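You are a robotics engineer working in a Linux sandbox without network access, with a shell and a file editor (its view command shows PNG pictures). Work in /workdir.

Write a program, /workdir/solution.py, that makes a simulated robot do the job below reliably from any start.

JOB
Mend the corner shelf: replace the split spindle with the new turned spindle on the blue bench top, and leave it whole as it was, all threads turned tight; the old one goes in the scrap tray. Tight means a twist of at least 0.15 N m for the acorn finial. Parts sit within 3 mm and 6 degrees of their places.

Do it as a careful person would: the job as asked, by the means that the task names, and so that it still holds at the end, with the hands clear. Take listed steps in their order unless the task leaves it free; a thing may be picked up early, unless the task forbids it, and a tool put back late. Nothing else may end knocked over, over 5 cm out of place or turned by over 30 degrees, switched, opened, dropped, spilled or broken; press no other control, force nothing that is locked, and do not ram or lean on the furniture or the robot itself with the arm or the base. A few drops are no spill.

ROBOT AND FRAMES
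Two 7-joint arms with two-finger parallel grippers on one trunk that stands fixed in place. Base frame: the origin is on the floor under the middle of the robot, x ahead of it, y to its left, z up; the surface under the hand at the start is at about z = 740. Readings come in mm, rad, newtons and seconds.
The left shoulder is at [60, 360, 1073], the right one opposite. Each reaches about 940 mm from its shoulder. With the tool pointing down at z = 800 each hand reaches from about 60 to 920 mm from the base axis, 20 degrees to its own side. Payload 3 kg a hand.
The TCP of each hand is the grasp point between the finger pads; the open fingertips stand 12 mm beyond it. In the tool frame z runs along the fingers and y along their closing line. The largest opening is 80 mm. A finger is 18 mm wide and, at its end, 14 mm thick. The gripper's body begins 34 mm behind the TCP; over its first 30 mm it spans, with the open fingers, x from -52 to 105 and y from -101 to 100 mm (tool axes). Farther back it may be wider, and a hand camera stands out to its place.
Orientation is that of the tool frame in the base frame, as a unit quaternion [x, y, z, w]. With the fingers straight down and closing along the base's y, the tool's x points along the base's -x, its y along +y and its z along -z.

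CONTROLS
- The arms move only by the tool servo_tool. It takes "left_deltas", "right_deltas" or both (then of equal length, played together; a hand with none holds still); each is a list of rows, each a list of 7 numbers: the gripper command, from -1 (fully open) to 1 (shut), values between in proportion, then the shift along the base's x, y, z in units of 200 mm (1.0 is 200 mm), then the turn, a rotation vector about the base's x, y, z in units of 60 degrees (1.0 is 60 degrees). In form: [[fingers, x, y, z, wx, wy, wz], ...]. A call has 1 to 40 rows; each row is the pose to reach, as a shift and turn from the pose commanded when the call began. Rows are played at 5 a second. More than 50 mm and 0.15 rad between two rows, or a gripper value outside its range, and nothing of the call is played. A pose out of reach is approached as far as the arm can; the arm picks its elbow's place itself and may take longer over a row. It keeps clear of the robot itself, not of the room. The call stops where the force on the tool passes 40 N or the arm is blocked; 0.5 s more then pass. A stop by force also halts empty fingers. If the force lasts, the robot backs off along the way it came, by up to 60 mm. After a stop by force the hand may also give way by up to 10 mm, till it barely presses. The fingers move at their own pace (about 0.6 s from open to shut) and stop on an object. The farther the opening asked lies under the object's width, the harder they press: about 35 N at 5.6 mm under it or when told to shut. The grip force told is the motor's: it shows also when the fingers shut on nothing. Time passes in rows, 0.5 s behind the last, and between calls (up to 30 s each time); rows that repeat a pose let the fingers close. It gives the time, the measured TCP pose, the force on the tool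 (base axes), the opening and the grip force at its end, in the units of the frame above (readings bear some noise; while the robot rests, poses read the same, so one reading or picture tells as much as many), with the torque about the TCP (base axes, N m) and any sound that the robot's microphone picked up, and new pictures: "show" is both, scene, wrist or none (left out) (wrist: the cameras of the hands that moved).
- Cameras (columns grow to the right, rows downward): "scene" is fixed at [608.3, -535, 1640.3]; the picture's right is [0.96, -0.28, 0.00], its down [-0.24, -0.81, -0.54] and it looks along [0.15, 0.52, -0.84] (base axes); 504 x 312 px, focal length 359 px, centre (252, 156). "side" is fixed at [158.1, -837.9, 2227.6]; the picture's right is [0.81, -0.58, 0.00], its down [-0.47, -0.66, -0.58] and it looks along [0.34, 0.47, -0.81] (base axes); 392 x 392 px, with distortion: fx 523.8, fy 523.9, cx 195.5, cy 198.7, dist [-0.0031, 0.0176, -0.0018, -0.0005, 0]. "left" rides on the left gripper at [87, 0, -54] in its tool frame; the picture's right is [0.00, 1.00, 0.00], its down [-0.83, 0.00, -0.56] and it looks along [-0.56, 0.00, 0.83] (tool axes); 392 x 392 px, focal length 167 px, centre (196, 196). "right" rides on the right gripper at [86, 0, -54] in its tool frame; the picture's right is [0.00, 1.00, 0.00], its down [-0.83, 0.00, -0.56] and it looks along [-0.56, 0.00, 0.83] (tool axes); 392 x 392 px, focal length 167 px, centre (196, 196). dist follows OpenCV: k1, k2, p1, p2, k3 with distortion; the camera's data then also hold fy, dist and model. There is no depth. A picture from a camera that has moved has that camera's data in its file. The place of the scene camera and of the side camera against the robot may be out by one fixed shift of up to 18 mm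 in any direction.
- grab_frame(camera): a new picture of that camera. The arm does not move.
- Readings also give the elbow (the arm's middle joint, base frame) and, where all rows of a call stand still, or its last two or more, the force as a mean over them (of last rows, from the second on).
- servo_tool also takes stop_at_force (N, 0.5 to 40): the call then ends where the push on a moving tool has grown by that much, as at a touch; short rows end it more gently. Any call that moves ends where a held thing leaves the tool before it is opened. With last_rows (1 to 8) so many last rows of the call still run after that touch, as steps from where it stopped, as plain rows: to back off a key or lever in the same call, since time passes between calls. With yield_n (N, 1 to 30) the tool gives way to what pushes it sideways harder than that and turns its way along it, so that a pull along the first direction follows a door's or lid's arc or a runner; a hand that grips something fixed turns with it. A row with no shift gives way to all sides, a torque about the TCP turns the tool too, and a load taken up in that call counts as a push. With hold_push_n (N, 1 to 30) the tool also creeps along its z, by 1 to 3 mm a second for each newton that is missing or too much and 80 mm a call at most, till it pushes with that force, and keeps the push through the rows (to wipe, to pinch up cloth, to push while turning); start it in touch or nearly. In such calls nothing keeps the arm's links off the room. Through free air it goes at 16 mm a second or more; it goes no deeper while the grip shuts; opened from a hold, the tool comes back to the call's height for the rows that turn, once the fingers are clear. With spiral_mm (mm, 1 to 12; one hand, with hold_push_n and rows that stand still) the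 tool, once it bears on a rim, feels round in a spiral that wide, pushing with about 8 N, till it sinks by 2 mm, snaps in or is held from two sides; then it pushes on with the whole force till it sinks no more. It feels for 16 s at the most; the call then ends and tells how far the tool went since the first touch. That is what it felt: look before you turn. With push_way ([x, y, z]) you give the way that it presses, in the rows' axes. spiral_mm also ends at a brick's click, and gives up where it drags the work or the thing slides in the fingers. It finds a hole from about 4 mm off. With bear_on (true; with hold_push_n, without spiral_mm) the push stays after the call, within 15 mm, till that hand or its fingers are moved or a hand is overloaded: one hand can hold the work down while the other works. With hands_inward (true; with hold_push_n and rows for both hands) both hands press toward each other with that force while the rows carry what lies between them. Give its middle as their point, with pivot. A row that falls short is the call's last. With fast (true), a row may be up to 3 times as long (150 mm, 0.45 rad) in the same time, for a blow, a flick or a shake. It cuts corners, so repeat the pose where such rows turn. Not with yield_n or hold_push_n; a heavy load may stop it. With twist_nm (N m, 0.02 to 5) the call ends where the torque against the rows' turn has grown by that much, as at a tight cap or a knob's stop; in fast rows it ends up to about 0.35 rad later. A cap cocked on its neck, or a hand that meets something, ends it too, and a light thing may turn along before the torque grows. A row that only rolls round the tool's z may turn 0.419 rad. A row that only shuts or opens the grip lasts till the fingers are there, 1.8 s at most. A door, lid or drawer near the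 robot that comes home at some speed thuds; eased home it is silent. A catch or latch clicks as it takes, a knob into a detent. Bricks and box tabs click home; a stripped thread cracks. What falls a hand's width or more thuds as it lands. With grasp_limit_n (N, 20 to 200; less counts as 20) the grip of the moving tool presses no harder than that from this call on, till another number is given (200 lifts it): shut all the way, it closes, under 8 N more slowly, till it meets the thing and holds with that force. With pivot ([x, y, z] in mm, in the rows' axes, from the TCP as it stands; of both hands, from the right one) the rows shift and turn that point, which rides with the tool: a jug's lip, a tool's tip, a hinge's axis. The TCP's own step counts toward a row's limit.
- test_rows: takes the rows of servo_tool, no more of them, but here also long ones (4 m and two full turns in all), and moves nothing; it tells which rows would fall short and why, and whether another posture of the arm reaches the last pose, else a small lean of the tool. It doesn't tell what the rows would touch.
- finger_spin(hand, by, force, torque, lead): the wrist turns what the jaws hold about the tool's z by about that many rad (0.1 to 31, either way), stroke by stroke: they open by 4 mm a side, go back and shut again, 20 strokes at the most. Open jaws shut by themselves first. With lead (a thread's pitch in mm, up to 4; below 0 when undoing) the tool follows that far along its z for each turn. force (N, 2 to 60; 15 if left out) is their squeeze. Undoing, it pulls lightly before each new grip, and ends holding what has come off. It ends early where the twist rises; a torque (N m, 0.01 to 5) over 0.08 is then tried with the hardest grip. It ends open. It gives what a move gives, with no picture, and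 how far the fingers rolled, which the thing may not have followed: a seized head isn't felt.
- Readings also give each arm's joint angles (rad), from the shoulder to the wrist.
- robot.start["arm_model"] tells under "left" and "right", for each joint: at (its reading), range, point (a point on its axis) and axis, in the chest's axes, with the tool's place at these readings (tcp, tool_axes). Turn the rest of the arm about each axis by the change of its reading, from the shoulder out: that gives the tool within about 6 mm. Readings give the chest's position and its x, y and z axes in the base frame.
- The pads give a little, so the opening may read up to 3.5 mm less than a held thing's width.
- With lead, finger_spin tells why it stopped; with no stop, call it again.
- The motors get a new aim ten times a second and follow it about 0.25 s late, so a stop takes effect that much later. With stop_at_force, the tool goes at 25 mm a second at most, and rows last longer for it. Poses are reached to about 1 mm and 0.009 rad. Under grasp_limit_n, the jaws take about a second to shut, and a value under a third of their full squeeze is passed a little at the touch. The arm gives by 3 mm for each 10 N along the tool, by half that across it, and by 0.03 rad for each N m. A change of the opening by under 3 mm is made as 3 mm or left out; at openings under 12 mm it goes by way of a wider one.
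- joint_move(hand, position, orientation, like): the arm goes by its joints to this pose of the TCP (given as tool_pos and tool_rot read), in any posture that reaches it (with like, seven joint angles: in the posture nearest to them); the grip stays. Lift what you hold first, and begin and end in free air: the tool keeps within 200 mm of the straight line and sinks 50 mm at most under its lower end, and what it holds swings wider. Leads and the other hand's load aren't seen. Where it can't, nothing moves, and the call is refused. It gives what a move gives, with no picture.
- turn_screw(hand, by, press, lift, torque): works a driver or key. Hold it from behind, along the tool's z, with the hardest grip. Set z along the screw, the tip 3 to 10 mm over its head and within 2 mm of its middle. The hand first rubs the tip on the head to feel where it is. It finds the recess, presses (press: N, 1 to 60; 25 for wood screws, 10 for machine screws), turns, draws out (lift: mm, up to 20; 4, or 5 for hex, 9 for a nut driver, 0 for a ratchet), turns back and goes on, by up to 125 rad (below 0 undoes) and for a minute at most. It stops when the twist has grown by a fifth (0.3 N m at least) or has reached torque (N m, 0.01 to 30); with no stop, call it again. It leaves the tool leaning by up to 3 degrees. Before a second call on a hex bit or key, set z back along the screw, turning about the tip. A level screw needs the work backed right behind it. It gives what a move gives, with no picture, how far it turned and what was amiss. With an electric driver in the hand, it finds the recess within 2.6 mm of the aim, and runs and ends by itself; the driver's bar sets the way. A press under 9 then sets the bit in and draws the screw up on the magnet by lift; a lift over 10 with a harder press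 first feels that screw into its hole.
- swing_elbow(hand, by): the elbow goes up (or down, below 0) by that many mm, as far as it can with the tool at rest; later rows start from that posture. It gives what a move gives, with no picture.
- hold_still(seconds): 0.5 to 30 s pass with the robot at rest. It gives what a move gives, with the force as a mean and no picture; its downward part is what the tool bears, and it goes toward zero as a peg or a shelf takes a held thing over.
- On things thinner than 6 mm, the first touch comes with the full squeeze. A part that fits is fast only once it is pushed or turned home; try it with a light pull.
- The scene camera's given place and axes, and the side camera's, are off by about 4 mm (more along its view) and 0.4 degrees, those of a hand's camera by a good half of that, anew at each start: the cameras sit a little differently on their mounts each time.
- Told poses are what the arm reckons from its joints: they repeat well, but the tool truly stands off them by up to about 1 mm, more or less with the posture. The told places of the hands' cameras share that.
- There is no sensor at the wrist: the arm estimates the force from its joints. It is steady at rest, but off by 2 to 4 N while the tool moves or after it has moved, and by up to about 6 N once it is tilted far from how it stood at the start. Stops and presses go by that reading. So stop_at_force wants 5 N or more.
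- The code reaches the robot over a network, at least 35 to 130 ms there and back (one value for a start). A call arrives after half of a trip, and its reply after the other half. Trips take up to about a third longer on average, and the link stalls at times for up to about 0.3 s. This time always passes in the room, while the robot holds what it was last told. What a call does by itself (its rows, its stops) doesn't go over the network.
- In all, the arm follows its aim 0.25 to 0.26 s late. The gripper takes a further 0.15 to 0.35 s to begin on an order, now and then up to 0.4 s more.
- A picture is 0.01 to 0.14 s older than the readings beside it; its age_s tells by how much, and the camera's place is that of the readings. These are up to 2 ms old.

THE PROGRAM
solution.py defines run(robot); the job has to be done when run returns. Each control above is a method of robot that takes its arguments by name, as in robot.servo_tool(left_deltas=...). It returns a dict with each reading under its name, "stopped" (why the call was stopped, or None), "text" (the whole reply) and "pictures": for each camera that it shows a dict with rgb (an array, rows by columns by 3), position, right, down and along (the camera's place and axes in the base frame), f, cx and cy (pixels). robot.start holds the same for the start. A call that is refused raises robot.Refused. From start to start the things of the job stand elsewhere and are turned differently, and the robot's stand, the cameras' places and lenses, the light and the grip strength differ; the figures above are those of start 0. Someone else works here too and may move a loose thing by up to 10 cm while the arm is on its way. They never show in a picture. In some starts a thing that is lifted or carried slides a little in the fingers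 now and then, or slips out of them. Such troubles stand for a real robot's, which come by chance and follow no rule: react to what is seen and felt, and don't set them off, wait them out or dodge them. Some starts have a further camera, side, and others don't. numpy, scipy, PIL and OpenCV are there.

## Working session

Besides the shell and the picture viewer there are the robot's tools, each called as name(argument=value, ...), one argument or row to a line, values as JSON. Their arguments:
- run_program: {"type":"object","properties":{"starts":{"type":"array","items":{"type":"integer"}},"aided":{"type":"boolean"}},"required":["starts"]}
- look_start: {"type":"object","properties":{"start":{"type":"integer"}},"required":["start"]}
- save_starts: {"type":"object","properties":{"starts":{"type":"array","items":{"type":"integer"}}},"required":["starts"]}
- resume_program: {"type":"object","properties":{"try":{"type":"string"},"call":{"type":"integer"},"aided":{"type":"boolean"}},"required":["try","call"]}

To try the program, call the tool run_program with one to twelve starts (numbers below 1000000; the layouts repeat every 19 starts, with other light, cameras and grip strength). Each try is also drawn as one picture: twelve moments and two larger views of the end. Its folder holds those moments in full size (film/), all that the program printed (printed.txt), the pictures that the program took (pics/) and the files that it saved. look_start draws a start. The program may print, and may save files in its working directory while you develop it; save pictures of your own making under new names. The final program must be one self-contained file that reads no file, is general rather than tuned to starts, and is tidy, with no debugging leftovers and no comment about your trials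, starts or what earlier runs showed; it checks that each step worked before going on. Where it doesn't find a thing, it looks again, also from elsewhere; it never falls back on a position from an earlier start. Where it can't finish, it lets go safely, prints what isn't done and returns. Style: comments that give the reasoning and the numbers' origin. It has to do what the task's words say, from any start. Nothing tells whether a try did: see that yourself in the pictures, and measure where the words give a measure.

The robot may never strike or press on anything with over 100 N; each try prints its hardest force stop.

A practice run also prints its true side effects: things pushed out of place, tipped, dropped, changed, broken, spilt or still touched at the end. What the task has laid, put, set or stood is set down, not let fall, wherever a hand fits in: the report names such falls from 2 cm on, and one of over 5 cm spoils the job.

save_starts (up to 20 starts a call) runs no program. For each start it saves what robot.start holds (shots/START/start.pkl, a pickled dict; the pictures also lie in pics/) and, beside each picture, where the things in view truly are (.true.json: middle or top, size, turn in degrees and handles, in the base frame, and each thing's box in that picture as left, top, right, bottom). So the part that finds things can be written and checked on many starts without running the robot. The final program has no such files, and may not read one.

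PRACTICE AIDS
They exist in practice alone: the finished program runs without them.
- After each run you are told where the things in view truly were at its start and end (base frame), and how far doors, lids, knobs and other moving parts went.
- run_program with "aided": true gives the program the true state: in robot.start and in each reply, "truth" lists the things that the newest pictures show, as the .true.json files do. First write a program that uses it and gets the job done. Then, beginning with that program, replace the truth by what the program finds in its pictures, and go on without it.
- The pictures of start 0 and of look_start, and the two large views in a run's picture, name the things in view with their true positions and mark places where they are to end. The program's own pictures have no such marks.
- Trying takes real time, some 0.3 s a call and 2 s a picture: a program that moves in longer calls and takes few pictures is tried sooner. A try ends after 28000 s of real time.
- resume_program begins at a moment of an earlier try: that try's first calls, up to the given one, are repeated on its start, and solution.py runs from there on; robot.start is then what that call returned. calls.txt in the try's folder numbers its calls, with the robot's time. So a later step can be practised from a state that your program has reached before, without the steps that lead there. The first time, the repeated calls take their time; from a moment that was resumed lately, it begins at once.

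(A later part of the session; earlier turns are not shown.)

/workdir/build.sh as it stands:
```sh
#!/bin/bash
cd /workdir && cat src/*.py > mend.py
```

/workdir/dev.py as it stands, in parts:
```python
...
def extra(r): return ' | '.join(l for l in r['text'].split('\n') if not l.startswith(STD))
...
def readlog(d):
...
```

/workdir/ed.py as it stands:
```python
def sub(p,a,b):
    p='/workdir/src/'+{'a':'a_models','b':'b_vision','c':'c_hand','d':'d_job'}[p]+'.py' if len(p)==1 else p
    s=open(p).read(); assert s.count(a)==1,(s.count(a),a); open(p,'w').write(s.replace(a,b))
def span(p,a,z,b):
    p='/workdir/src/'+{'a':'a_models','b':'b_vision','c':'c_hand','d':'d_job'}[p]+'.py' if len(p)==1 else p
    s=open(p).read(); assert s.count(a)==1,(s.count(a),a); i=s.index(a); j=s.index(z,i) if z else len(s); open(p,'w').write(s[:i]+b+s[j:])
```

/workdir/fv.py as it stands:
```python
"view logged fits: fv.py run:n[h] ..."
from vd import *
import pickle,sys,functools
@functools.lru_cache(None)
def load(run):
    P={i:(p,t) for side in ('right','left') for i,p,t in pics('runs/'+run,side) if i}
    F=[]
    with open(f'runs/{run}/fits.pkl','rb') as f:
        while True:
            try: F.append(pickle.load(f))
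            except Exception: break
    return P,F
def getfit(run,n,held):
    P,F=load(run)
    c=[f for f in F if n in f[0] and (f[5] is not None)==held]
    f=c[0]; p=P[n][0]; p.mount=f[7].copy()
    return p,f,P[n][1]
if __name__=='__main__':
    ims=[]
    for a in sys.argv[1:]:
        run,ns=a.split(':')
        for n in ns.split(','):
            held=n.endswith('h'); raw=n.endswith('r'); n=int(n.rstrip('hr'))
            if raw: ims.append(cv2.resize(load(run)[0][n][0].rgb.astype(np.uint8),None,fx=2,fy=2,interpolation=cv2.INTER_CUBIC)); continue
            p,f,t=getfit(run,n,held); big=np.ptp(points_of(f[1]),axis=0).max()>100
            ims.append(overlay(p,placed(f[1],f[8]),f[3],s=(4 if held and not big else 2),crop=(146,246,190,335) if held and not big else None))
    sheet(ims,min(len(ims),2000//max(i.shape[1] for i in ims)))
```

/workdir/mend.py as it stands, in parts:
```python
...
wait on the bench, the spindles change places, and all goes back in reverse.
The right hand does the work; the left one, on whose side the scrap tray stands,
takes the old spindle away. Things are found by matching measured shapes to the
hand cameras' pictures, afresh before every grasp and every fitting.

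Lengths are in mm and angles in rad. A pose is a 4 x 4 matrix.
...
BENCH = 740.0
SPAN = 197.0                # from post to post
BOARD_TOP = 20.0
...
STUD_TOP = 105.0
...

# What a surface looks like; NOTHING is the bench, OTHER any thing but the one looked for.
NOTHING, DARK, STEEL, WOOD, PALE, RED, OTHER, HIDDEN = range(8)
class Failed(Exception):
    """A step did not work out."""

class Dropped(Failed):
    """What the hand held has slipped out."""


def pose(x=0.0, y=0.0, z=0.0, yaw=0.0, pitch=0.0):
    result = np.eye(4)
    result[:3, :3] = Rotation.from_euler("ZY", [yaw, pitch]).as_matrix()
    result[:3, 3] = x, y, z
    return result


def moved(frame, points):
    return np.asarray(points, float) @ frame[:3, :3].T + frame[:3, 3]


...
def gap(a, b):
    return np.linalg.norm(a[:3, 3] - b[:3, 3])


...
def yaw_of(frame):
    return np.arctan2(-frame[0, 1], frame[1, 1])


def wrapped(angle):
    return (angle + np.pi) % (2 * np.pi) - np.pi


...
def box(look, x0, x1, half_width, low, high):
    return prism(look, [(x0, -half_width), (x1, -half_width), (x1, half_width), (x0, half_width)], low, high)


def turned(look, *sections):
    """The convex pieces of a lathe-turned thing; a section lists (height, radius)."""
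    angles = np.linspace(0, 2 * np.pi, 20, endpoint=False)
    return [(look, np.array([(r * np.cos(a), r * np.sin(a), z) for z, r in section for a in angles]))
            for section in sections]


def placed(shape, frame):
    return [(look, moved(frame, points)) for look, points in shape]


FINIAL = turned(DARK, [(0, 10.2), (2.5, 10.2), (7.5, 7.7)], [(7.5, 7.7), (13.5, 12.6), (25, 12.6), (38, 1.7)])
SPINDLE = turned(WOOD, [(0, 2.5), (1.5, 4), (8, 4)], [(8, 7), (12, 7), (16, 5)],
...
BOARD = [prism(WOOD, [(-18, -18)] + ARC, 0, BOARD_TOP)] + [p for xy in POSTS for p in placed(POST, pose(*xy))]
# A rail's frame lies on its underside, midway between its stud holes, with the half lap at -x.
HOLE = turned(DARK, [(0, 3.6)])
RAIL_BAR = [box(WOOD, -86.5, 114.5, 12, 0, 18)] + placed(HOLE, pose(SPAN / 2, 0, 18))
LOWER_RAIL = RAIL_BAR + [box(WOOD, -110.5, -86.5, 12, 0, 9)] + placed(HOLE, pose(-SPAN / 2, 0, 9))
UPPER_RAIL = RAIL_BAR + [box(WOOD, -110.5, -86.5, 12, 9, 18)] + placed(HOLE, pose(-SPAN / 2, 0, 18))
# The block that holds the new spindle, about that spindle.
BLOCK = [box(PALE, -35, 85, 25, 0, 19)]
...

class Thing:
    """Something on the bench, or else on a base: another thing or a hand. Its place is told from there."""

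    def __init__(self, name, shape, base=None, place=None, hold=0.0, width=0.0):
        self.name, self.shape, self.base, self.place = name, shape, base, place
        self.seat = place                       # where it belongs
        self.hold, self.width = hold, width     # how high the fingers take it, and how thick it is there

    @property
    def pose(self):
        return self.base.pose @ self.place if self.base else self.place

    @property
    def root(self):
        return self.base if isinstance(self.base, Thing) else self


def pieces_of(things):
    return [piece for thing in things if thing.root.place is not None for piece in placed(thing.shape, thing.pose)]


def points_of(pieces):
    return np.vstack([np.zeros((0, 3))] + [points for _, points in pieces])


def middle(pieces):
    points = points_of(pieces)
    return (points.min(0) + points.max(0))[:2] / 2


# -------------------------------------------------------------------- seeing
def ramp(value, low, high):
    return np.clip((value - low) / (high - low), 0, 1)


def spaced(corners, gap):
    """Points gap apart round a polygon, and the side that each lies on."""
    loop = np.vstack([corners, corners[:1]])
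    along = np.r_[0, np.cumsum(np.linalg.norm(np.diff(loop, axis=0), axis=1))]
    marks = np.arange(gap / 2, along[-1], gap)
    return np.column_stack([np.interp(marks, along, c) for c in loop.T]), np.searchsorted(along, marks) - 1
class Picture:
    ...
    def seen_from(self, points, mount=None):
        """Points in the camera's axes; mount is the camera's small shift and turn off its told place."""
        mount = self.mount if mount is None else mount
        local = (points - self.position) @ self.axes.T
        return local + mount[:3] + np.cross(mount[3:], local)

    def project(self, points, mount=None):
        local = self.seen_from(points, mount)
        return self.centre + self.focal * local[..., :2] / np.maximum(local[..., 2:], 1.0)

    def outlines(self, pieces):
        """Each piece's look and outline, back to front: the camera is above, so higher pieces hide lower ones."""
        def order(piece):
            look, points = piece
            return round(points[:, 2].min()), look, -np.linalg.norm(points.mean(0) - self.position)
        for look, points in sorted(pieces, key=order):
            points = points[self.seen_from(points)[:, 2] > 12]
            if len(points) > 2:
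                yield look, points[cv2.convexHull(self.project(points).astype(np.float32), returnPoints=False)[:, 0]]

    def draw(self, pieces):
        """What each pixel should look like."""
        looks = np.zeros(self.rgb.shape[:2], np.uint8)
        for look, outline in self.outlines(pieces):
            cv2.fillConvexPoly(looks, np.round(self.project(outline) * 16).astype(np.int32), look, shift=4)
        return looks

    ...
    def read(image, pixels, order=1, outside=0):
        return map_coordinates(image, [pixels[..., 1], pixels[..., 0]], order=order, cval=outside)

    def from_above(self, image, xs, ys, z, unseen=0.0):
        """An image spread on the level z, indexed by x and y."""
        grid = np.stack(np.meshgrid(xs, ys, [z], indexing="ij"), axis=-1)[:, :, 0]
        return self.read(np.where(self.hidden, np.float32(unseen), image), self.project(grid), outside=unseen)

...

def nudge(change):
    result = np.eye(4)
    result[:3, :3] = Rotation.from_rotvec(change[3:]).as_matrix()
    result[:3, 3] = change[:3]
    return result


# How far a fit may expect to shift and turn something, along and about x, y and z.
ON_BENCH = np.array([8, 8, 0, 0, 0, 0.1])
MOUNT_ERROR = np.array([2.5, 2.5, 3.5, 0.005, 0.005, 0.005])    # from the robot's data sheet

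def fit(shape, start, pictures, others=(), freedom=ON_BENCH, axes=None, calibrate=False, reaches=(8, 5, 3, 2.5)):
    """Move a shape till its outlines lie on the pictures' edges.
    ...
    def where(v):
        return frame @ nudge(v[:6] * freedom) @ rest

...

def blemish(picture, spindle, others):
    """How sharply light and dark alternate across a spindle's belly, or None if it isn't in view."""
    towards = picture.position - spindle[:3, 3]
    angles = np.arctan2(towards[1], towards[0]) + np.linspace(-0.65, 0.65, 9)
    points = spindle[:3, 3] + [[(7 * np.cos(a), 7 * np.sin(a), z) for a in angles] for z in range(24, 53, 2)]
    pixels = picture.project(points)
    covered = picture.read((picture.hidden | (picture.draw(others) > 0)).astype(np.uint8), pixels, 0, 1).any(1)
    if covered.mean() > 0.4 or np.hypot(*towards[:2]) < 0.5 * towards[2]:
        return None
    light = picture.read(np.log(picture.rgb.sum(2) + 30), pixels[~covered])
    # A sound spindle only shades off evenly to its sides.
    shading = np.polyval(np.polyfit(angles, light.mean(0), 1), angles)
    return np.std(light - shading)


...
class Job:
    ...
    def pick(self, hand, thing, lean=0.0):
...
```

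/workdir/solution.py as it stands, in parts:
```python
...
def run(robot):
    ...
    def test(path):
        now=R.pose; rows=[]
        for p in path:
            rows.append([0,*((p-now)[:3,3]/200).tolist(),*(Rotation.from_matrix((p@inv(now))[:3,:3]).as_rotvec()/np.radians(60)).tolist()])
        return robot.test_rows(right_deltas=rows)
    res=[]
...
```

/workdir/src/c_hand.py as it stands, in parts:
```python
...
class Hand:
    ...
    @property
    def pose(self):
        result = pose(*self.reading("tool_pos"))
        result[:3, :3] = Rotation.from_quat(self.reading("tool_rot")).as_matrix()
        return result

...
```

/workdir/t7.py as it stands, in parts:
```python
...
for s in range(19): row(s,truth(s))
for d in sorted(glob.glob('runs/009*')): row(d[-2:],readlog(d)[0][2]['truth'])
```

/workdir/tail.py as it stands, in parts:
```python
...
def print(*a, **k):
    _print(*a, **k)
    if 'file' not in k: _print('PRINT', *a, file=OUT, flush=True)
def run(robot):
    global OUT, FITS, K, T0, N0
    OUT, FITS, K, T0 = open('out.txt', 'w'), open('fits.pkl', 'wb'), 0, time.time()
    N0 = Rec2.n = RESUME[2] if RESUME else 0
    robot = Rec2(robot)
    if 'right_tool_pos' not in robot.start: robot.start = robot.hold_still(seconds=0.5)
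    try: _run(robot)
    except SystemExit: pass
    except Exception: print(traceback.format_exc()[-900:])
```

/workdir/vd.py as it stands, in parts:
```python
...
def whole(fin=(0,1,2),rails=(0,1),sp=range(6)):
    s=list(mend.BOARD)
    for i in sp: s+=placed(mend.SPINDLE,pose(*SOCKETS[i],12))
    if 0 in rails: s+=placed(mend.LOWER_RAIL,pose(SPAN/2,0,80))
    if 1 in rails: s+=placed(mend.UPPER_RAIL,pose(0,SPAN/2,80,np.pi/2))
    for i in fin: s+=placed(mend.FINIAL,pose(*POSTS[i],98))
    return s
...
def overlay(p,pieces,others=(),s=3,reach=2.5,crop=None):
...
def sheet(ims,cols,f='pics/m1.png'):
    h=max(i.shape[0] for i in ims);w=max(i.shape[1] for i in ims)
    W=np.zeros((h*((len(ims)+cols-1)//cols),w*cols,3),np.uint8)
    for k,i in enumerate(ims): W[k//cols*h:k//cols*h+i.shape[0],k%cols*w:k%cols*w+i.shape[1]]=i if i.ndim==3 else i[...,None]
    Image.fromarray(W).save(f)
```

View /workdir/pics/m1.png

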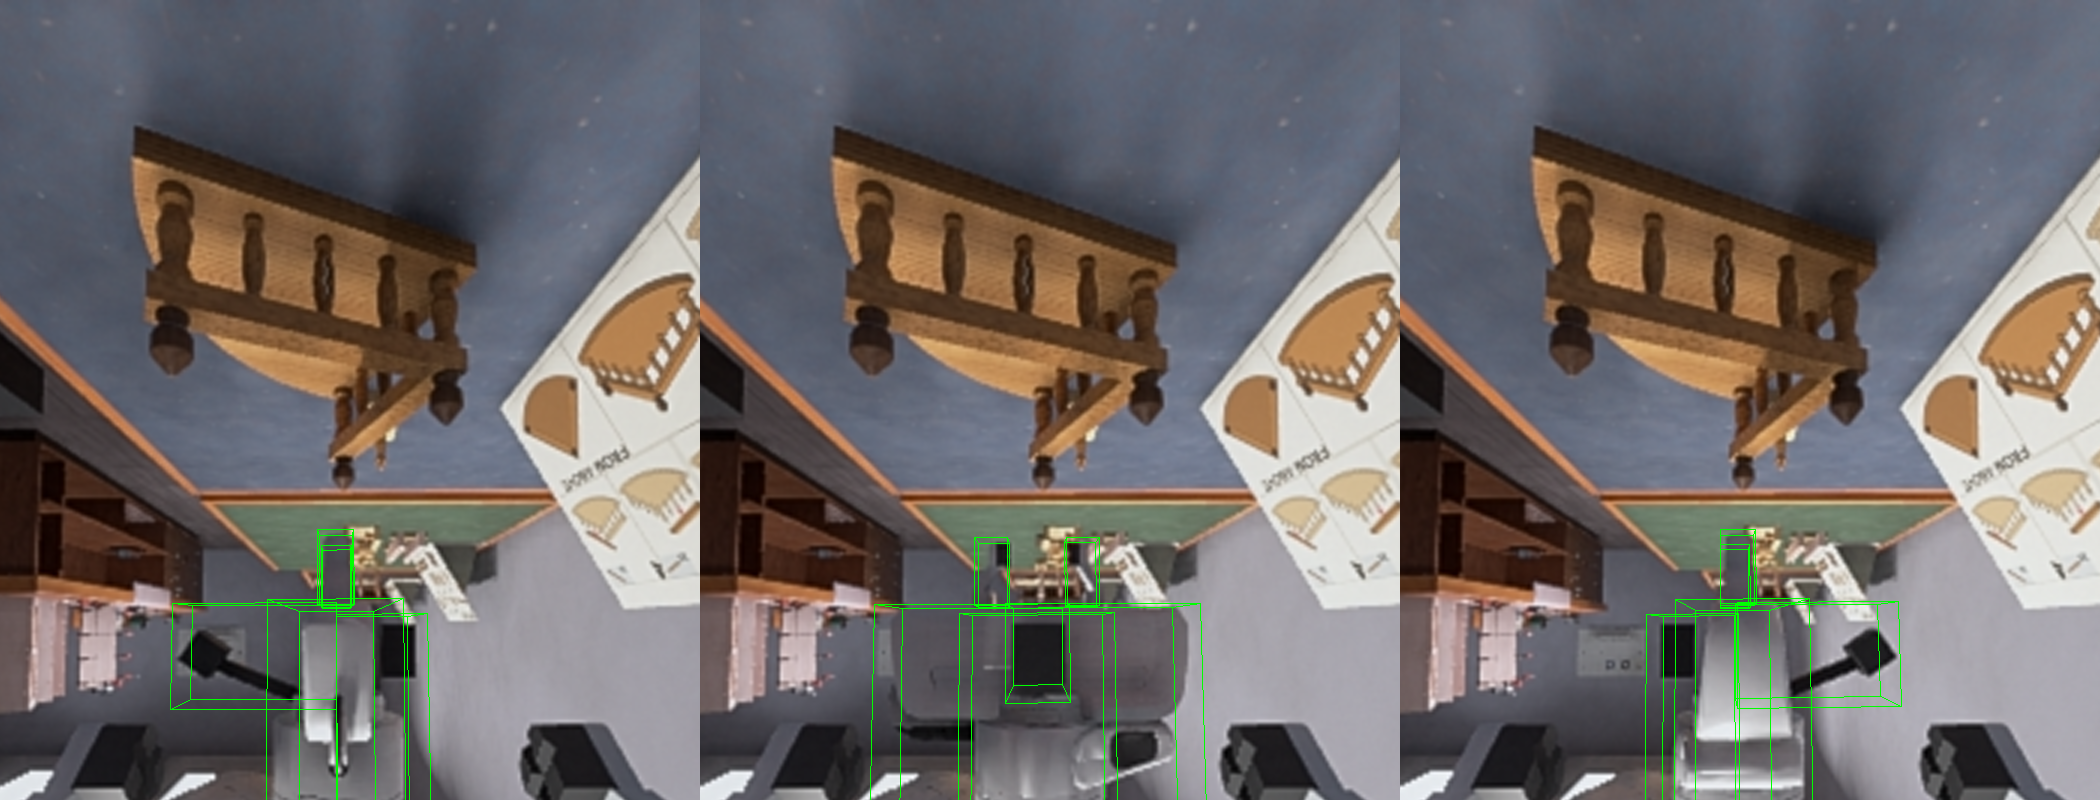

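```bash
cd /workdir; cat > t11.py <<'E'
from vd import *
import glob
from dev import extra
S=np.array([60,-360,1073.])
def model(T,drop):
    flange=moved(T,(0,0,-207))-S
    f=flange-[0,0,drop]
    loc=T[:3,:3].T@f
    roll=wrapped(np.arctan2(-loc[1],-loc[0])-0.785)
    wrist=flange-88*T[:3,:2]@loc[:2]/np.hypot(*loc[:2])
    return roll,np.linalg.norm(wrist)
rows=[]
for d in sorted(glob.glob('runs/017*'))+sorted(glob.glob('runs/009*'))+sorted(glob.glob('runs/006*')):
    try: L=readlog(d)
    except: continue
    seen=set()
    for n,k,v in L:
        if 'right_deltas' in k:
            T=pose(*v['right_tool_pos']);T[:3,:3]=Rotation.from_quat(v['right_tool_rot']).as_matrix()
            lean=np.arctan2(-T[2,0],-T[2,2]); q=v['right_joint angles']
            x,y,_=T[:3,3]-S; nom=wrapped(yaw_of(T)-np.arctan2(y,x)-0.785)
            rows.append((lean,-(q[6]+0.785),nom,*[model(T,dr)[0] for dr in (0,200,350,500)]))
            e=extra(v)
            if 'out of reach' in e and d not in seen:
                seen.add(d); print(d,round(lean,2),'roll',round(-(q[6]+.785),2),'nom',round(nom,2),np.round(model(T,300),2),np.round(q,1),e[e.find('(')+8:][:28])
R=np.array(rows); m=abs(R[:,0])>0.4
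for c in range(2,7): e=wrapped(R[m,c]-R[m,1]); print(c,e.std().round(2),abs(e).max().round(2))
e=wrapped(R[~m,2]-R[~m,1]); print(e.std(),e.min(),e.max())
E
python t11.py
```

```text
runs/017_start41 -0.29 roll -0.46 nom -0.37 [ -0.41 719.22] [ 0.8  1.3  0.4  0.5 -0.5  1.7 -0.3]  the arm is stretched; short
runs/017_start48 -0.59 roll 2.86 nom 2.46 [  2.54 649.9 ] [-2.4 -0.9  2.9  1.3  0.6  0.4 -3.6]  joint 3, 7 at its end (1 is
runs/017_start52 -0.16 roll -0.88 nom -0.81 [ -0.8  718.99] [ 0.6  1.3  0.5  0.4 -0.5  1.6  0.1]  the arm is stretched; short
runs/017_start53 -0.44 roll 0.84 nom 1.14 [  0.84 719.15] [ 0.8  1.4  0.6  0.5 -1.   1.3 -1.6] the arm is stretched; short 
runs/006_start17 0.0 roll -2.85 nom -2.83 [ -2.83 389.05] [ 0.6 -0.2 -0.1  2.5 -0.   0.8  2.1]  the arm would meet the othe
2 0.49 1.19
3 0.39 0.88
4 0.33 0.67
5 0.28 0.5
6 0.24 0.55
0.33511381748031066 -0.9827021625777062 0.8778045360897329
```

```bash
cd /workdir; cat > t12.py <<'E'
from vd import *
import glob,sys
for d in sorted(glob.glob('runs/'+sys.argv[1]+'*')):
    L=readlog(d); Q=np.array([v['right_joint angles'] for n,k,v in L if 'right_deltas' in k]).reshape(-1,7)
    if len(Q): 
        E=np.array([v['right_elbow'] for n,k,v in L if 'right_deltas' in k])
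        print(d,Q.min(0)[:6].round(1),Q.max(0)[:6].round(1),(abs(Q[:,2])>2).sum(),'elbow',E.min(0).round(),E.max(0).round()[1])
if len(sys.argv)>2:
  L=readlog('runs/'+sys.argv[2]); last=None
  for i,(n,k,v) in enumerate(L[:160]):
    if 'right_deltas' in k:
        q=np.array(v['right_joint angles'])
        if last is None or abs(q-last)[:3].max()>0.35: print(i,q.round(1),round(np.hypot(v['right_tool_pos'][0]-60,v['right_tool_pos'][1]+360)),round(v['right_tool_pos'][2])); last=q
E
python t12.py 017 017_start48
```

```text
runs/017_start40 [-2.6 -1.2 -0.2  1.  -1.2  0.2] [0.6 1.2 2.8 2.8 1.4 1.5] 134 elbow [ -74. -405. 1131.] -60.0
runs/017_start41 [-0.2 -0.9 -1.2  0.4 -0.8  0.1] [1.6 1.5 1.  2.8 0.9 1.7] 0 elbow [ -80. -534. 1011.] -91.0
runs/017_start42 [-0.2 -0.7 -0.9  1.1 -0.8  0.3] [1.1 1.1 0.8 2.5 0.6 1.5] 0 elbow [ -70. -374. 1179.] -209.0
runs/017_start44 [-2.7 -1.4 -0.8  1.1 -1.   0.2] [1.1 1.  2.8 2.8 1.5 1.4] 149 elbow [ -70. -441. 1076.] -55.0
runs/017_start45 [-0.4 -0.7 -0.6  1.2 -1.   0.2] [1.2 1.  1.1 2.7 0.2 1.4] 0 elbow [ -85. -384. 1204.] -165.0
runs/017_start48 [-2.4 -1.  -0.7  1.2 -1.   0.2] [1.4 0.8 2.9 2.8 1.4 1.4] 58 elbow [ -72. -409. 1181.] -57.0
runs/017_start52 [-0.3 -0.7 -0.3  0.4 -1.   0.2] [0.7 1.3 1.1 2.6 0.2 1.7] 0 elbow [ -73. -367. 1086.] -135.0
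runs/017_start53 [-1.  -0.7 -0.3  0.4 -1.3  0.2] [0.8 1.5 1.  2.8 0.2 1.5] 0 elbow [ -70. -440. 1029.] -100.0
runs/017_start54 [-0.7 -0.7 -1.2  1.5 -1.5  0.1] [1.4 0.9 1.3 2.9 0.4 1.3] 0 elbow [ -74. -462. 1215.] -172.0
runs/017_start55 [-2.5 -0.9 -0.4  1.4 -1.5  0.1] [0.9 1.1 2.3 2.9 0.5 1.5] 2 elbow [ -80. -581. 1171.] -161.0
runs/017_start62 [-1.8 -0.9 -0.1  1.4 -1.1  0.3] [0.5 1.2 2.2 2.6 1.  1.5] 2 elbow [-100. -455. 1164.] -121.0
2 [ 0.2 -0.4  0.1  2.3  0.1  1.2 -0. ] 435 1140
8 [ 0.3  0.5  0.2  1.3 -0.1  1.4  0.1] 691 1140
10 [ 0.2 -0.4  0.1  2.3  0.1  1.2 -0.1] 435 1140
17 [ 0.4  0.2 -0.   2.1  0.   0.9 -2.3] 571 972
20 [ 0.8  0.3 -0.1  2.1  0.   0.7 -1.4] 571 901
28 [ 1.4  0.4 -0.6  2.1  0.3  0.7  1.6] 575 909
33 [ 1.   0.7 -0.6  1.8  0.5  0.8  1.6] 660 857
43 [ 0.2  0.6  0.3  1.8 -0.3  0.8 -3. ] 660 865
48 [ 0.5  0.2 -0.1  2.3  0.   0.7 -0.4] 534 908
56 [ 0.9  0.6 -0.2  1.7  0.1  0.9  1.8] 670 905
71 [ 0.1  0.8  0.8  1.7 -0.7  0.9 -3. ] 671 864
76 [ 0.1  0.1  0.5  2.4 -0.1  0.6 -0.6] 500 908
97 [-0.5  0.7  1.3  2.4 -1.   0.8 -2.9] 478 865
101 [-1.2  0.2  1.8  2.7 -0.3  0.5 -0.7] 414 889
102 [-1.6  0.2  2.2  2.8 -0.3  0.5  0.8] 379 883
104 [-1.8 -0.4  2.6  2.7  1.   0.2 -0.1] 379 772
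108 [-0.7 -0.2  1.4  2.8  0.5  0.5  0.2] 379 868
109 [-1.7 -0.8  2.2  1.7  0.8  1.   1.2] 658 882
136 [-1.4 -0.5  1.7  2.6  0.8  0.6  0. ] 412 872
138 [-1.9 -0.6  2.3  2.5  1.2  0.5 -0.3] 412 767
142 [-1.5 -0.4  1.7  2.6  0.8  0.6  0. ] 412 869
143 [-1.4 -0.6  2.2  2.1  0.7  0.8  0.1] 572 869
155 [-2.  -0.9  2.5  1.5  0.1  0.8 -2. ] 757 907
156 [-2.4 -0.9  2.9  1.3  0.6  0.4 -3.6] 836 905
```

```bash
cd /workdir; cp -r src src_v1; python - <<'E'
from ed import *
sub('a','''The right hand does the work; the left one, on whose side the scrap tray stands,
takes the old spindle away. Things are found by matching measured shapes to the
hand cameras' pictures, afresh before every grasp and every fitting.
''','''The right hand does all of it. Things are found by matching measured shapes to
its camera's pictures, afresh before every grasp and every fitting. A part that
slips out of the fingers is hunted for, stood up again and taken anew.
''')
span('a','class Dropped(Failed)','def pose(','')
span('a','def pose(','def moved(','''def pose(x=0.0, y=0.0, z=0.0, yaw=0.0, pitch=0.0, roll=0.0):
    result = np.eye(4)
    result[:3, :3] = Rotation.from_euler("ZYX", [yaw, pitch, roll]).as_matrix()
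    result[:3, 3] = x, y, z
    return result


def nudge(change):
    """The pose of a shift and a rotation vector."""
    result = pose(*change[:3])
    result[:3, :3] = Rotation.from_rotvec(change[3:]).as_matrix()
    return result


''')
span('b','def nudge(','# How far a fit','')
sub('a','def wrapped(','''def heading(vector):
    return np.arctan2(vector[1], vector[0])


def unit(vectors):
    return vectors / (np.linalg.norm(vectors, axis=-1, keepdims=True) + 1e-9)


def wrapped(''')
span('a',"# A rail's frame lies",'# The block that','''# A rail's frame lies on its underside, midway between its stud holes, with the half lap at -x.
HOLE = turned(DARK, [(0, 3.6)])
MORTISES = [p for k in (-1, 0, 1) for p in placed(turned(DARK, [(0, 4.2)]), pose(SPAN * k / 4, pitch=np.pi))]
LOWER_RAIL = drilled(-86.5, 114.5, 0, 18, SPAN / 2) + drilled(-110.5, -86.5, 0, 9, -SPAN / 2) + MORTISES
UPPER_RAIL = drilled(-86.5, 114.5, 0, 18, SPAN / 2) + drilled(-110.5, -86.5, 9, 18, -SPAN / 2) + MORTISES
''')
sub('a','FINIAL = turned(','''def drilled(x0, x1, low, high, x):
    """A length of rail with a stud hole at x."""
    return [box(WOOD, x0, x1, 12, low, high)] + placed(HOLE, pose(x, 0, high)) + placed(HOLE, pose(x, 0, low, 0, np.pi))


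FINIAL = turned(''')
span('a','class Thing:','def pieces_of','''class Thing:
    """Something on the bench, or else on a base: another thing or the hand. Its place is told from there."""

    def __init__(self, name, shape, base=None, place=None):
        self.name, self.shape, self.base, self.place = name, shape, base, place

    @property
    def pose(self):
        return self.base.pose @ self.place if self.base else self.place

    @property
    def root(self):
        return self.base if isinstance(self.base, Thing) else self


class Part(Thing):
    """A thing that gets carried.

    The fingers take it hold mm over its foot, where it is width mm thick. Its spine is a frame
    in its middle with x along it, from foot to head. Its core is a rounded box about the spine
    that outlines it roughly: half the length, width and height, and the rounding.
    """

    def __init__(self, name, shape, home, seat):
        super().__init__(name, shape, home, seat)
        self.home, self.seat, self.lost = home, seat, False

    def lose(self, how):
        self.base, self.place, self.lost = None, self.pose, True
        return Failed(f"the {self.name} {how}")


class Finial(Part):
    hold, width, spine, core = 19.5, 25, pose(z=19, pitch=-np.pi / 2), (6.5, 0, 0, 12)


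class Spindle(Part):
    hold, width, spine, core = 56, 15, pose(z=38, pitch=-np.pi / 2), (26, 0, 0, 6.6)


class Rail(Part):
    hold, width, spine, core = 14, 24, pose(2, 0, 9, np.pi), (112, 12, 9, 0)


''')
sub('b','''            points = points[self.seen_from(points)[:, 2] > 12]
''','''            normal = np.cross(points[1] - points[0], points[2] - points[0])
            if len(points) == RING and normal @ (self.position - points[0]) < 0:
                continue                # a hole in a face that is turned away
            points = points[self.seen_from(points)[:, 2] > 12]
''')
sub('a','2 * np.pi, 20, endpoint','2 * np.pi, RING, endpoint')
sub('a','# What a surface looks','RING = 20                   # points round a circle\n\n# What a surface looks')
sub('b','def blemish(','''def rough_scorer(core, pictures, others):
    """A function that rates many spines at once (rows of x, y, z, yaw, pitch, roll).

    A core scores where it is wood-coloured and its outline runs along edges that no known thing explains.
    """
    length, width, height, rounding = core
    count = 3 + int(length / 12)
    angles = np.radians(np.r_[[0] * count, [180] * count, 45, 90, 135, 225, 270, 315])[:, None, None]
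    stations = length * np.r_[np.tile(np.linspace(-0.95, 0.95, count), 2), 1, 1, 1, -1, -1, -1][:, None, None]
    maps = [picture.strange_edges(others) for picture in pictures]

    def rate(spines, blur):
        turns, total = Rotation.from_euler("ZYX", spines[:, 3:]).as_matrix(), 0
        for picture, edges in zip(pictures, maps):
            along, side, up = np.einsum("ij,njk->kni", picture.axes, turns)
            centres = picture.seen_from(spines[:, :3])
            across = unit(np.cross(along, centres))
            normals = np.cos(angles) * across + np.sin(angles) * np.cross(unit(centres), across)
            out = rounding + width * np.abs((normals * side).sum(2)) + height * np.abs((normals * up).sum(2))
            axis = centres + stations * along
            found = picture.pick(cv2.GaussianBlur(edges, (0, 0), blur), axis + out[..., None] * normals)
            x, y, _ = normals.transpose(2, 0, 1)
            agreement = (found[..., 0] * (x * x - y * y) + found[..., 1] * 2 * x * y) / (x * x + y * y)
            total = total + (agreement * picture.pick(picture.wood, axis)).mean(0)
        return total
    return rate


def hunt(part, pictures, centre, radius, others):
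    """Find a part that may have come to rest anyhow within radius of centre. Gives what fit gives."""
    chance, count = np.random.default_rng(0), 200000
    length, width, height, rounding = part.core
    pitch = np.choose(chance.choice(3, count, p=(0.6, 0.15, 0.25)), (0, -np.pi / 2, chance.normal(0, 0.2, count)))
    roll = chance.choice((0, np.pi / 2), count)
    floor = np.choose(chance.integers(0, 3, count), (0, BOARD_TOP, chance.uniform(0, STUD_TOP, count)))
    z = BENCH + floor + rounding + length * np.abs(np.sin(pitch)) + np.cos(pitch) * np.where(roll, width, height)
    spines = np.column_stack([centre + chance.uniform(-radius, radius, (count, 2)), z,
                              chance.uniform(0, np.pi, count), pitch, roll])
    rate = rough_scorer(part.core, pictures, others)
    scores = np.concatenate([rate(batch, 2) for batch in np.split(spines, 40)])
    # The best guesses climb by random steps, on ever sharper edges.
    for keep, blur in ((2000, 2), (800, 1), (300, 0.5)):
        spines = spines[np.argsort(-scores)[:keep]]
        scores = rate(spines, blur)
        for _ in range(60):
            steps = chance.normal(size=(keep, 6)) * chance.uniform(0.2, 1, (keep, 1)) * blur
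            trials = spines + steps * [2, 2, 2, 2 / length, 2 / length, 0.1]
            trials[:, :3] += Rotation.from_euler("ZYX", spines[:, 3:]).apply([length / 10, 0, 0]) * chance.normal(size=(keep, 1))
            better = rate(trials, blur)
            spines[better > scores] = trials[better > scores]
            scores = np.maximum(scores, better)
    guesses = []
    for spine in (pose(*spines[k]) for k in np.argsort(-scores) if scores[k] > 0.6 * scores.max()):
        if len(guesses) < 3 and all(gap(spine, other) > 8 for other in guesses):
            guesses.append(spine)
    # The core looks the same from either end and either way up; the true outline doesn't.
    starts = [guess @ pose(yaw=yaw, roll=roll) @ inv(part.spine)
              for guess in guesses for yaw in (0, np.pi) for roll in ((0, np.pi) if width else (0,))]
    finds = [fit(part.shape, start, pictures, others, ANYHOW, start @ part.spine, reaches=(4, 3, 3, 2.5)) for start in starts]
    return max(finds, key=lambda find: find[1], default=(None, 0.0))


def blemish(''')
sub('b','MOUNT_ERROR = ','ANYHOW = np.array([4, 4, 4, 0.15, 0.15, 0.15])\nMOUNT_ERROR = ')
sub('b','    def from_above(','''    def pick(self, image, local):
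        """A quicker read, at points in the camera's axes."""
        pixels = (self.centre + 0.5 + self.focal * local[..., :2] / np.maximum(local[..., 2:], 1.0)).astype(int)
        return image[pixels[..., 1].clip(0, image.shape[0] - 1), pixels[..., 0].clip(0, image.shape[1] - 1)]

    def strange_edges(self, known):
        """The edges that known pieces don't explain: at most 1 long, at twice the angle of their normals."""
        slopes = [cv2.Sobel(image, -1, 1, 0) / 4 + 1j * cv2.Sobel(image, -1, 0, 1) / 4
                  for image in (self.warmth, self.redness, 0.3 * self.light)]
        edges = sum(slope ** 2 for slope in slopes)
        edges /= np.abs(edges) + 0.07 ** 2
        explained = np.pad(self.hidden[2:-2, 2:-2], 2, constant_values=True).astype(np.uint8)
        for _, outline in self.outlines(known):
            cv2.polylines(explained, [np.round(self.project(outline) * 16).astype(np.int32)], True, 1, 4, shift=4)
        # Only the board has room for a fallen part on it.
        explained |= self.draw([piece for piece in known if len(piece[1]) != len(BOARD[0][1])])
        return np.dstack([edges.real, edges.imag]).astype(np.float32) * (explained == 0)[..., None]

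    def from_above(''')
E
sed -i 's/^            raise Dropped.*/            raise self.unload().lose("slipped out of the fingers")/' src/c_hand.py
./build.sh; cat > t13.py <<'E'
from fv import *
import time
def state(run,name):
    st=pickle.load(open(f'runs/{run}/{name}.pkl','rb')); return st
def case(run,ks,part,mount,shelfparts):
    P=load(run)[0]; ps=[P[k][0] for k in ks]; T=P[ks[0]][1]
    for p in ps: p.mount=mount
    body=whole(*shelfparts)
    F=[f for f in load(run)[1] if len(f[1])>30 and f[0][0]<ks[0]]
    S,m=fit(body,F[-1][8],ps); others=placed(body,S)
    return ps,T,others
def go(part,ps,c,others,tr):
    t=time.time(); W,m=hunt(part,ps,np.array(c),170,others); print(round(time.time()-t),m,(W@part.spine)[:3,3],W[:3,2],tr)
    return [overlay(p,placed(part.shape,W),others,s=1) for p in ps]+[np.clip(np.linalg.norm(ps[0].strange_edges(others),axis=2)*255,0,255).astype(np.uint8)]
_fit=mend.fit
def f2(shape,start,*a,**k):
    W,m=_fit(shape,start,*a,**k); print('   ',round(m,2),W[:3,3],W[:3,0],W[:3,2]); return W,m
mend.fit=f2
r=Rail('lower rail',LOWER_RAIL,None,None)
ps,T,o=case('015_start0',(168,172,175,177),r,load('015_start0')[1][-1][7],((),()))
o+=placed(UPPER_RAIL,pose(599,50,740,np.pi))
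ims=go(r,ps,(700,-180),o,[t['centre'] for t in T if 'lower' in t['name']])
f=Finial('f',FINIAL,None,None)
ps,T,o=case('017_start62',(96,100,104,108),f,load('017_start62')[1][-1][7],((2,),))
A=[t['centre'] for t in T if 'acorn' in t['name']]
o+=placed(FINIAL,pose(*[a for a in A if a[2]<765][0][:2],740))
ims+=go(f,ps,(527,-138),o,A)
sheet(ims,5)
E
python t13.py
```

```text
Traceback (most recent call last):
  File "<stdin>", line 10, in <module>
  File "/workdir/ed.py", line 6, in span
    s=open(p).read(); assert s.count(a)==1,(s.count(a),a); i=s.index(a); j=s.index(z,i) if z else len(s); open(p,'w').write(s[:i]+b+s[j:])
                             ^^^^^^^^^^^^^
AssertionError: (2, 'def pose(')
Traceback (most recent call last):
  File "/workdir/t13.py", line 19, in <module>
    r=Rail('lower rail',LOWER_RAIL,None,None)
      ^^^^
NameError: name 'Rail' is not defined
```

View /workdir/pics/m1.png

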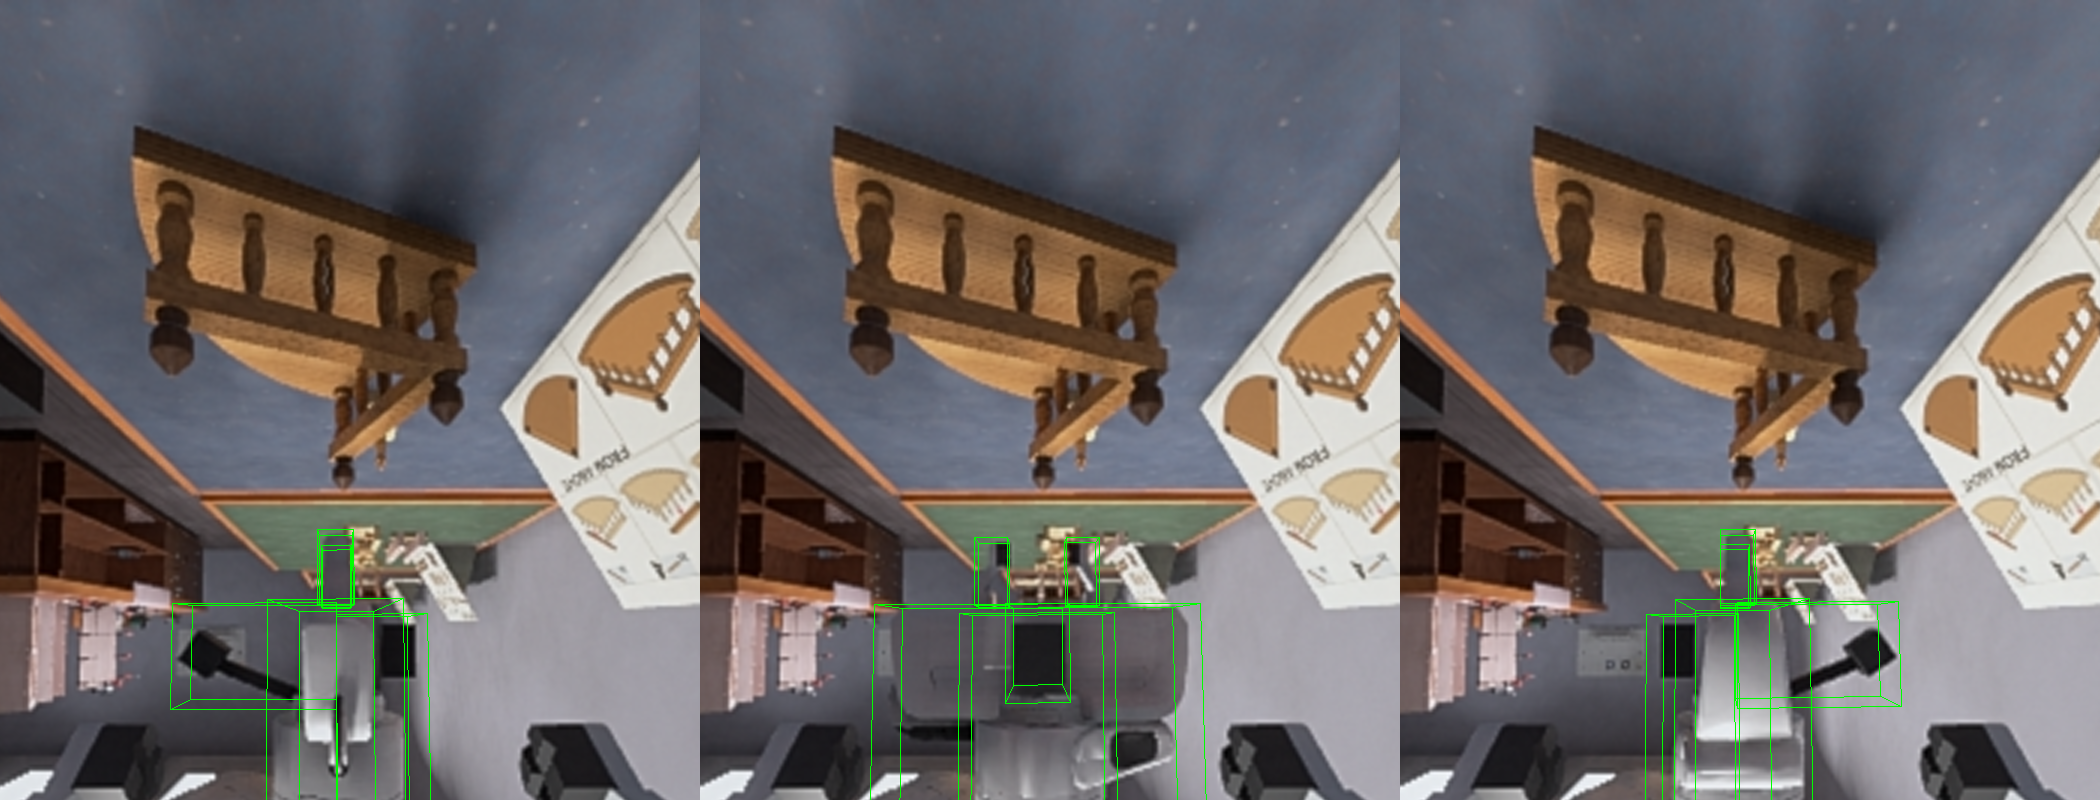

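```bash
cd /workdir; cat > ed.py <<'E'
def _p(p): return '/workdir/src/'+{'a':'a_models','b':'b_vision','c':'c_hand','d':'d_job'}[p]+'.py' if len(p)==1 else p
def sub(p,a,b):
    p=_p(p); s=open(p).read()
    if s.count(a)!=1: return print('EDIT FAILED',s.count(a),a[:60])
    open(p,'w').write(s.replace(a,b))
def span(p,a,z,b):
    p=_p(p); s=open(p).read()
    if s.count(a)!=1 or z and z not in s[s.index(a):]: open('/tmp/failed_edit.txt','w').write(b); return print('EDIT FAILED',s.count(a),a[:60])
    i=s.index(a); j=s.index(z,i) if z else len(s); open(p,'w').write(s[:i]+b+s[j:])
E
python - <<'E'
from ed import *
span('a','def pose(x','def moved(','''def pose(x=0.0, y=0.0, z=0.0, yaw=0.0, pitch=0.0, roll=0.0):
    result = np.eye(4)
    result[:3, :3] = Rotation.from_euler("ZYX", [yaw, pitch, roll]).as_matrix()
    result[:3, 3] = x, y, z
    return result


''')
sub('a','def wrapped(','''def heading(vector):
    return np.arctan2(vector[1], vector[0])


def unit(vectors):
    return vectors / (np.linalg.norm(vectors, axis=-1, keepdims=True) + 1e-9)


def wrapped(''')
span('a',"# A rail's frame lies",'# The block that','''# A rail's frame lies on its underside, midway between its stud holes, with the half lap at -x.
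HOLE = turned(DARK, [(0, 3.6)])
MORTISES = [p for k in (-1, 0, 1) for p in placed(turned(DARK, [(0, 4.2)]), pose(SPAN * k / 4, pitch=np.pi))]
LOWER_RAIL = drilled(-86.5, 114.5, 0, 18, SPAN / 2) + drilled(-110.5, -86.5, 0, 9, -SPAN / 2) + MORTISES
UPPER_RAIL = drilled(-86.5, 114.5, 0, 18, SPAN / 2) + drilled(-110.5, -86.5, 9, 18, -SPAN / 2) + MORTISES
''')
sub('a','FINIAL = turned(','''def drilled(x0, x1, low, high, x):
    """A length of rail with a stud hole at x."""
    return [box(WOOD, x0, x1, 12, low, high)] + placed(HOLE, pose(x, 0, high)) + placed(HOLE, pose(x, 0, low, 0, np.pi))


FINIAL = turned(''')
span('a','class Thing:','def pieces_of','''class Thing:
    """Something on the bench, or else on a base: another thing or the hand. Its place is told from there."""

    def __init__(self, name, shape, base=None, place=None):
        self.name, self.shape, self.base, self.place = name, shape, base, place

    @property
    def pose(self):
        return self.base.pose @ self.place if self.base else self.place

    @property
    def root(self):
        return self.base if isinstance(self.base, Thing) else self


class Part(Thing):
    """A thing that gets carried.

    The fingers take it hold mm over its foot, where it is width mm thick. Its spine is a frame
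    in its middle with x along it, from foot to head. Its core is a rounded box about the spine
    that outlines it roughly: half the length, width and height, and the rounding.
    """

    def __init__(self, name, shape, home, seat):
        super().__init__(name, shape, home, seat)
        self.home, self.seat, self.lost = home, seat, False

    def lose(self, how):
        self.base, self.place, self.lost = None, self.pose, True
        return Failed(f"the {self.name} {how}")


class Finial(Part):
    hold, width, spine, core = 19.5, 25, pose(z=19, pitch=-np.pi / 2), (6.5, 0, 0, 12)


class Spindle(Part):
    hold, width, spine, core = 56, 15, pose(z=38, pitch=-np.pi / 2), (26, 0, 0, 6.6)


class Rail(Part):
    hold, width, spine, core = 14, 24, pose(2, 0, 9, np.pi), (112, 12, 9, 0)


''')
sub('b','''            points = points[self.seen_from(points)[:, 2] > 12]
''','''            if len(points) == RING and np.linalg.det(points[:3] - self.position) > 0:
                continue                # a hole in a face that is turned away
            points = points[self.seen_from(points)[:, 2] > 12]
''')
sub('a','2 * np.pi, 20, endpoint','2 * np.pi, RING, endpoint')
sub('a','# What a surface looks','RING = 20                   # points round a circle\n\n# What a surface looks')
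sub('b','def blemish(','''def rough_scorer(core, pictures, others):
    """A function that rates many spines at once (rows of x, y, z, yaw, pitch, roll).

    A core scores where it is wood-coloured and its outline runs along edges that no known thing explains.
    """
    length, width, height, rounding = core
    count = 3 + int(length / 12)
    angles = np.radians(np.r_[[0] * count, [180] * count, 45, 90, 135, 225, 270, 315])[:, None, None]
    stations = length * np.r_[np.tile(np.linspace(-0.95, 0.95, count), 2), 1, 1, 1, -1, -1, -1][:, None, None]
    maps = [picture.strange_edges(others) for picture in pictures]

    def rate(spines, blur):
        turns, total = Rotation.from_euler("ZYX", spines[:, 3:]).as_matrix(), 0
        for picture, edges in zip(pictures, maps):
            along, side, up = np.einsum("ij,njk->kni", picture.axes, turns)
            centres = picture.seen_from(spines[:, :3])
            across = unit(np.cross(along, centres))
            normals = np.cos(angles) * across + np.sin(angles) * np.cross(unit(centres), across)
            out = rounding + width * np.abs((normals * side).sum(2)) + height * np.abs((normals * up).sum(2))
            axis = centres + stations * along
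            found = picture.pick(cv2.GaussianBlur(edges, (0, 0), blur), axis + out[..., None] * normals)
            x, y, _ = normals.transpose(2, 0, 1)
            agreement = (found[..., 0] * (x * x - y * y) + found[..., 1] * 2 * x * y) / (x * x + y * y)
            total = total + (agreement * picture.pick(picture.wood, axis)).mean(0)
        return total
    return rate


def hunt(part, pictures, centre, radius, others):
    """Find a part that may have come to rest anyhow within radius of centre. Gives what fit gives."""
    chance, count = np.random.default_rng(0), 200000
    length, width, height, rounding = part.core
    pitch = np.choose(chance.choice(3, count, p=(0.6, 0.15, 0.25)), (0, -np.pi / 2, chance.normal(0, 0.2, count)))
    roll = chance.choice((0, np.pi / 2), count)
    floor = np.choose(chance.integers(0, 3, count), (0, BOARD_TOP, chance.uniform(0, STUD_TOP, count)))
    z = BENCH + floor + rounding + length * np.abs(np.sin(pitch)) + np.cos(pitch) * np.where(roll, width, height)
    spines = np.column_stack([centre + chance.uniform(-radius, radius, (count, 2)), z,
                              chance.uniform(0, np.pi, count), pitch, roll])
    rate = rough_scorer(part.core, pictures, others)
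    scores = np.concatenate([rate(batch, 2) for batch in np.split(spines, 40)])
    # The best guesses climb by random steps, on ever sharper edges.
    for keep, blur in ((2000, 2), (800, 1), (300, 0.5)):
        spines = spines[np.argsort(-scores)[:keep]]
        scores = rate(spines, blur)
        for _ in range(60):
            steps = chance.normal(size=(keep, 6)) * chance.uniform(0.2, 1, (keep, 1)) * blur
            trials = spines + steps * [2, 2, 2, 2 / length, 2 / length, 0.1]
            trials[:, :3] += Rotation.from_euler("ZYX", spines[:, 3:]).apply([length / 10, 0, 0]) * chance.normal(size=(keep, 1))
            better = rate(trials, blur)
            spines[better > scores] = trials[better > scores]
            scores = np.maximum(scores, better)
    guesses = []
    for spine in (pose(*spines[k]) for k in np.argsort(-scores) if scores[k] > 0.6 * scores.max()):
        if len(guesses) < 3 and all(gap(spine, other) > 8 for other in guesses):
            guesses.append(spine)
    # The core looks the same from either end and either way up; the true outline doesn't.
    starts = [guess @ pose(yaw=yaw, roll=roll) @ inv(part.spine)
              for guess in guesses for yaw in (0, np.pi) for roll in ((0, np.pi) if width else (0,))]
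    finds = [fit(part.shape, start, pictures, others, ANYHOW, start @ part.spine, reaches=(4, 3, 3, 2.5)) for start in starts]
    return max(finds, key=lambda find: find[1], default=(None, 0.0))


def blemish(''')
sub('b','MOUNT_ERROR = ','ANYHOW = np.array([4, 4, 4, 0.15, 0.15, 0.15])\nMOUNT_ERROR = ')
sub('b','    def from_above(','''    def pick(self, image, local):
        """A quicker read, at points in the camera's axes."""
        pixels = (self.centre + 0.5 + self.focal * local[..., :2] / np.maximum(local[..., 2:], 1.0)).astype(int)
        return image[pixels[..., 1].clip(0, image.shape[0] - 1), pixels[..., 0].clip(0, image.shape[1] - 1)]

    def strange_edges(self, known):
        """The edges that known pieces don't explain: at most 1 long, at twice the angle of their normals."""
        slopes = [cv2.Sobel(image, -1, 1, 0) / 4 + 1j * cv2.Sobel(image, -1, 0, 1) / 4
                  for image in (self.warmth, self.redness, 0.3 * self.light)]
        edges = sum(slope ** 2 for slope in slopes)
        edges /= np.abs(edges) + 0.07 ** 2
        explained = np.pad(self.hidden[2:-2, 2:-2], 2, constant_values=True).astype(np.uint8)
        for _, outline in self.outlines(known):
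            cv2.polylines(explained, [np.round(self.project(outline) * 16).astype(np.int32)], True, 1, 4, shift=4)
        # Only the board has room for a fallen part on it.
        explained |= self.draw([piece for piece in known if len(piece[1]) != len(BOARD[0][1])])
        return np.dstack([edges.real, edges.imag]).astype(np.float32) * (explained == 0)[..., None]

    def from_above(''')
E
./build.sh; python t13.py
```

```text
    0.46 [ 744.84 -203.22  739.31] [ 0.2  -0.97  0.12] [-0.86 -0.12  0.5 ]
    0.24 [ 727.03 -215.57  747.56] [ 0.31 -0.95  0.  ] [ 0.95  0.31 -0.11]
    0.38 [ 745.64 -211.83  740.45] [-0.33  0.94  0.03] [-0.87 -0.32  0.37]
    0.22 [ 728.18 -219.78  750.54] [-0.31  0.95 -0.01] [ 0.89  0.29 -0.34]
    0.22 [ 722.76 -210.38  752.87] [ 0.3  -0.95 -0.  ] [ 0.95  0.3  -0.06]
    0.3 [ 745.24 -203.01  748.  ] [ 0.23 -0.97 -0.01] [-0.94 -0.23  0.25]
    0.33 [ 723.03 -216.15  756.09] [-0.32  0.95  0.01] [0.95 0.32 0.01]
    0.68 [ 744.76 -209.36  745.76] [-0.26  0.96 -0.05] [-0.96 -0.25  0.14]
    0.01 [ 718.12 -148.58  734.83] [ 0.3  -0.95 -0.01] [ 0.03 -0.    1.  ]
    0.12 [ 720.82 -146.5   761.51] [ 0.3  -0.95 -0.01] [-0.48 -0.14 -0.86]
    0.03 [ 720.34 -155.54  735.08] [-0.29  0.96 -0.02] [0.   0.02 1.  ]
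    0.16 [ 721.91 -151.87  758.98] [-0.3   0.95 -0.  ] [-0.08 -0.03 -1.  ]
10 0.6805555555555556 [ 735.61 -209.72  746.88] [-0.96 -0.25  0.14] [[723.0, -209.0, 772.0]]
    1.0 [ 540.1  -132.69  759.84] [-0.49 -0.87 -0.01] [-0. -0.  1.]
    0.82 [ 539.06 -132.81  789.3 ] [-0.62 -0.79 -0.04] [ 0.06  0.   -1.  ]
4 0.9951690821256038 [ 540.05 -132.78  778.84] [-0. -0.  1.] [[540.0, -133.0, 779.0], [525.0, 5.0, 857.0], [500.0, -250.0, 759.0]]
```

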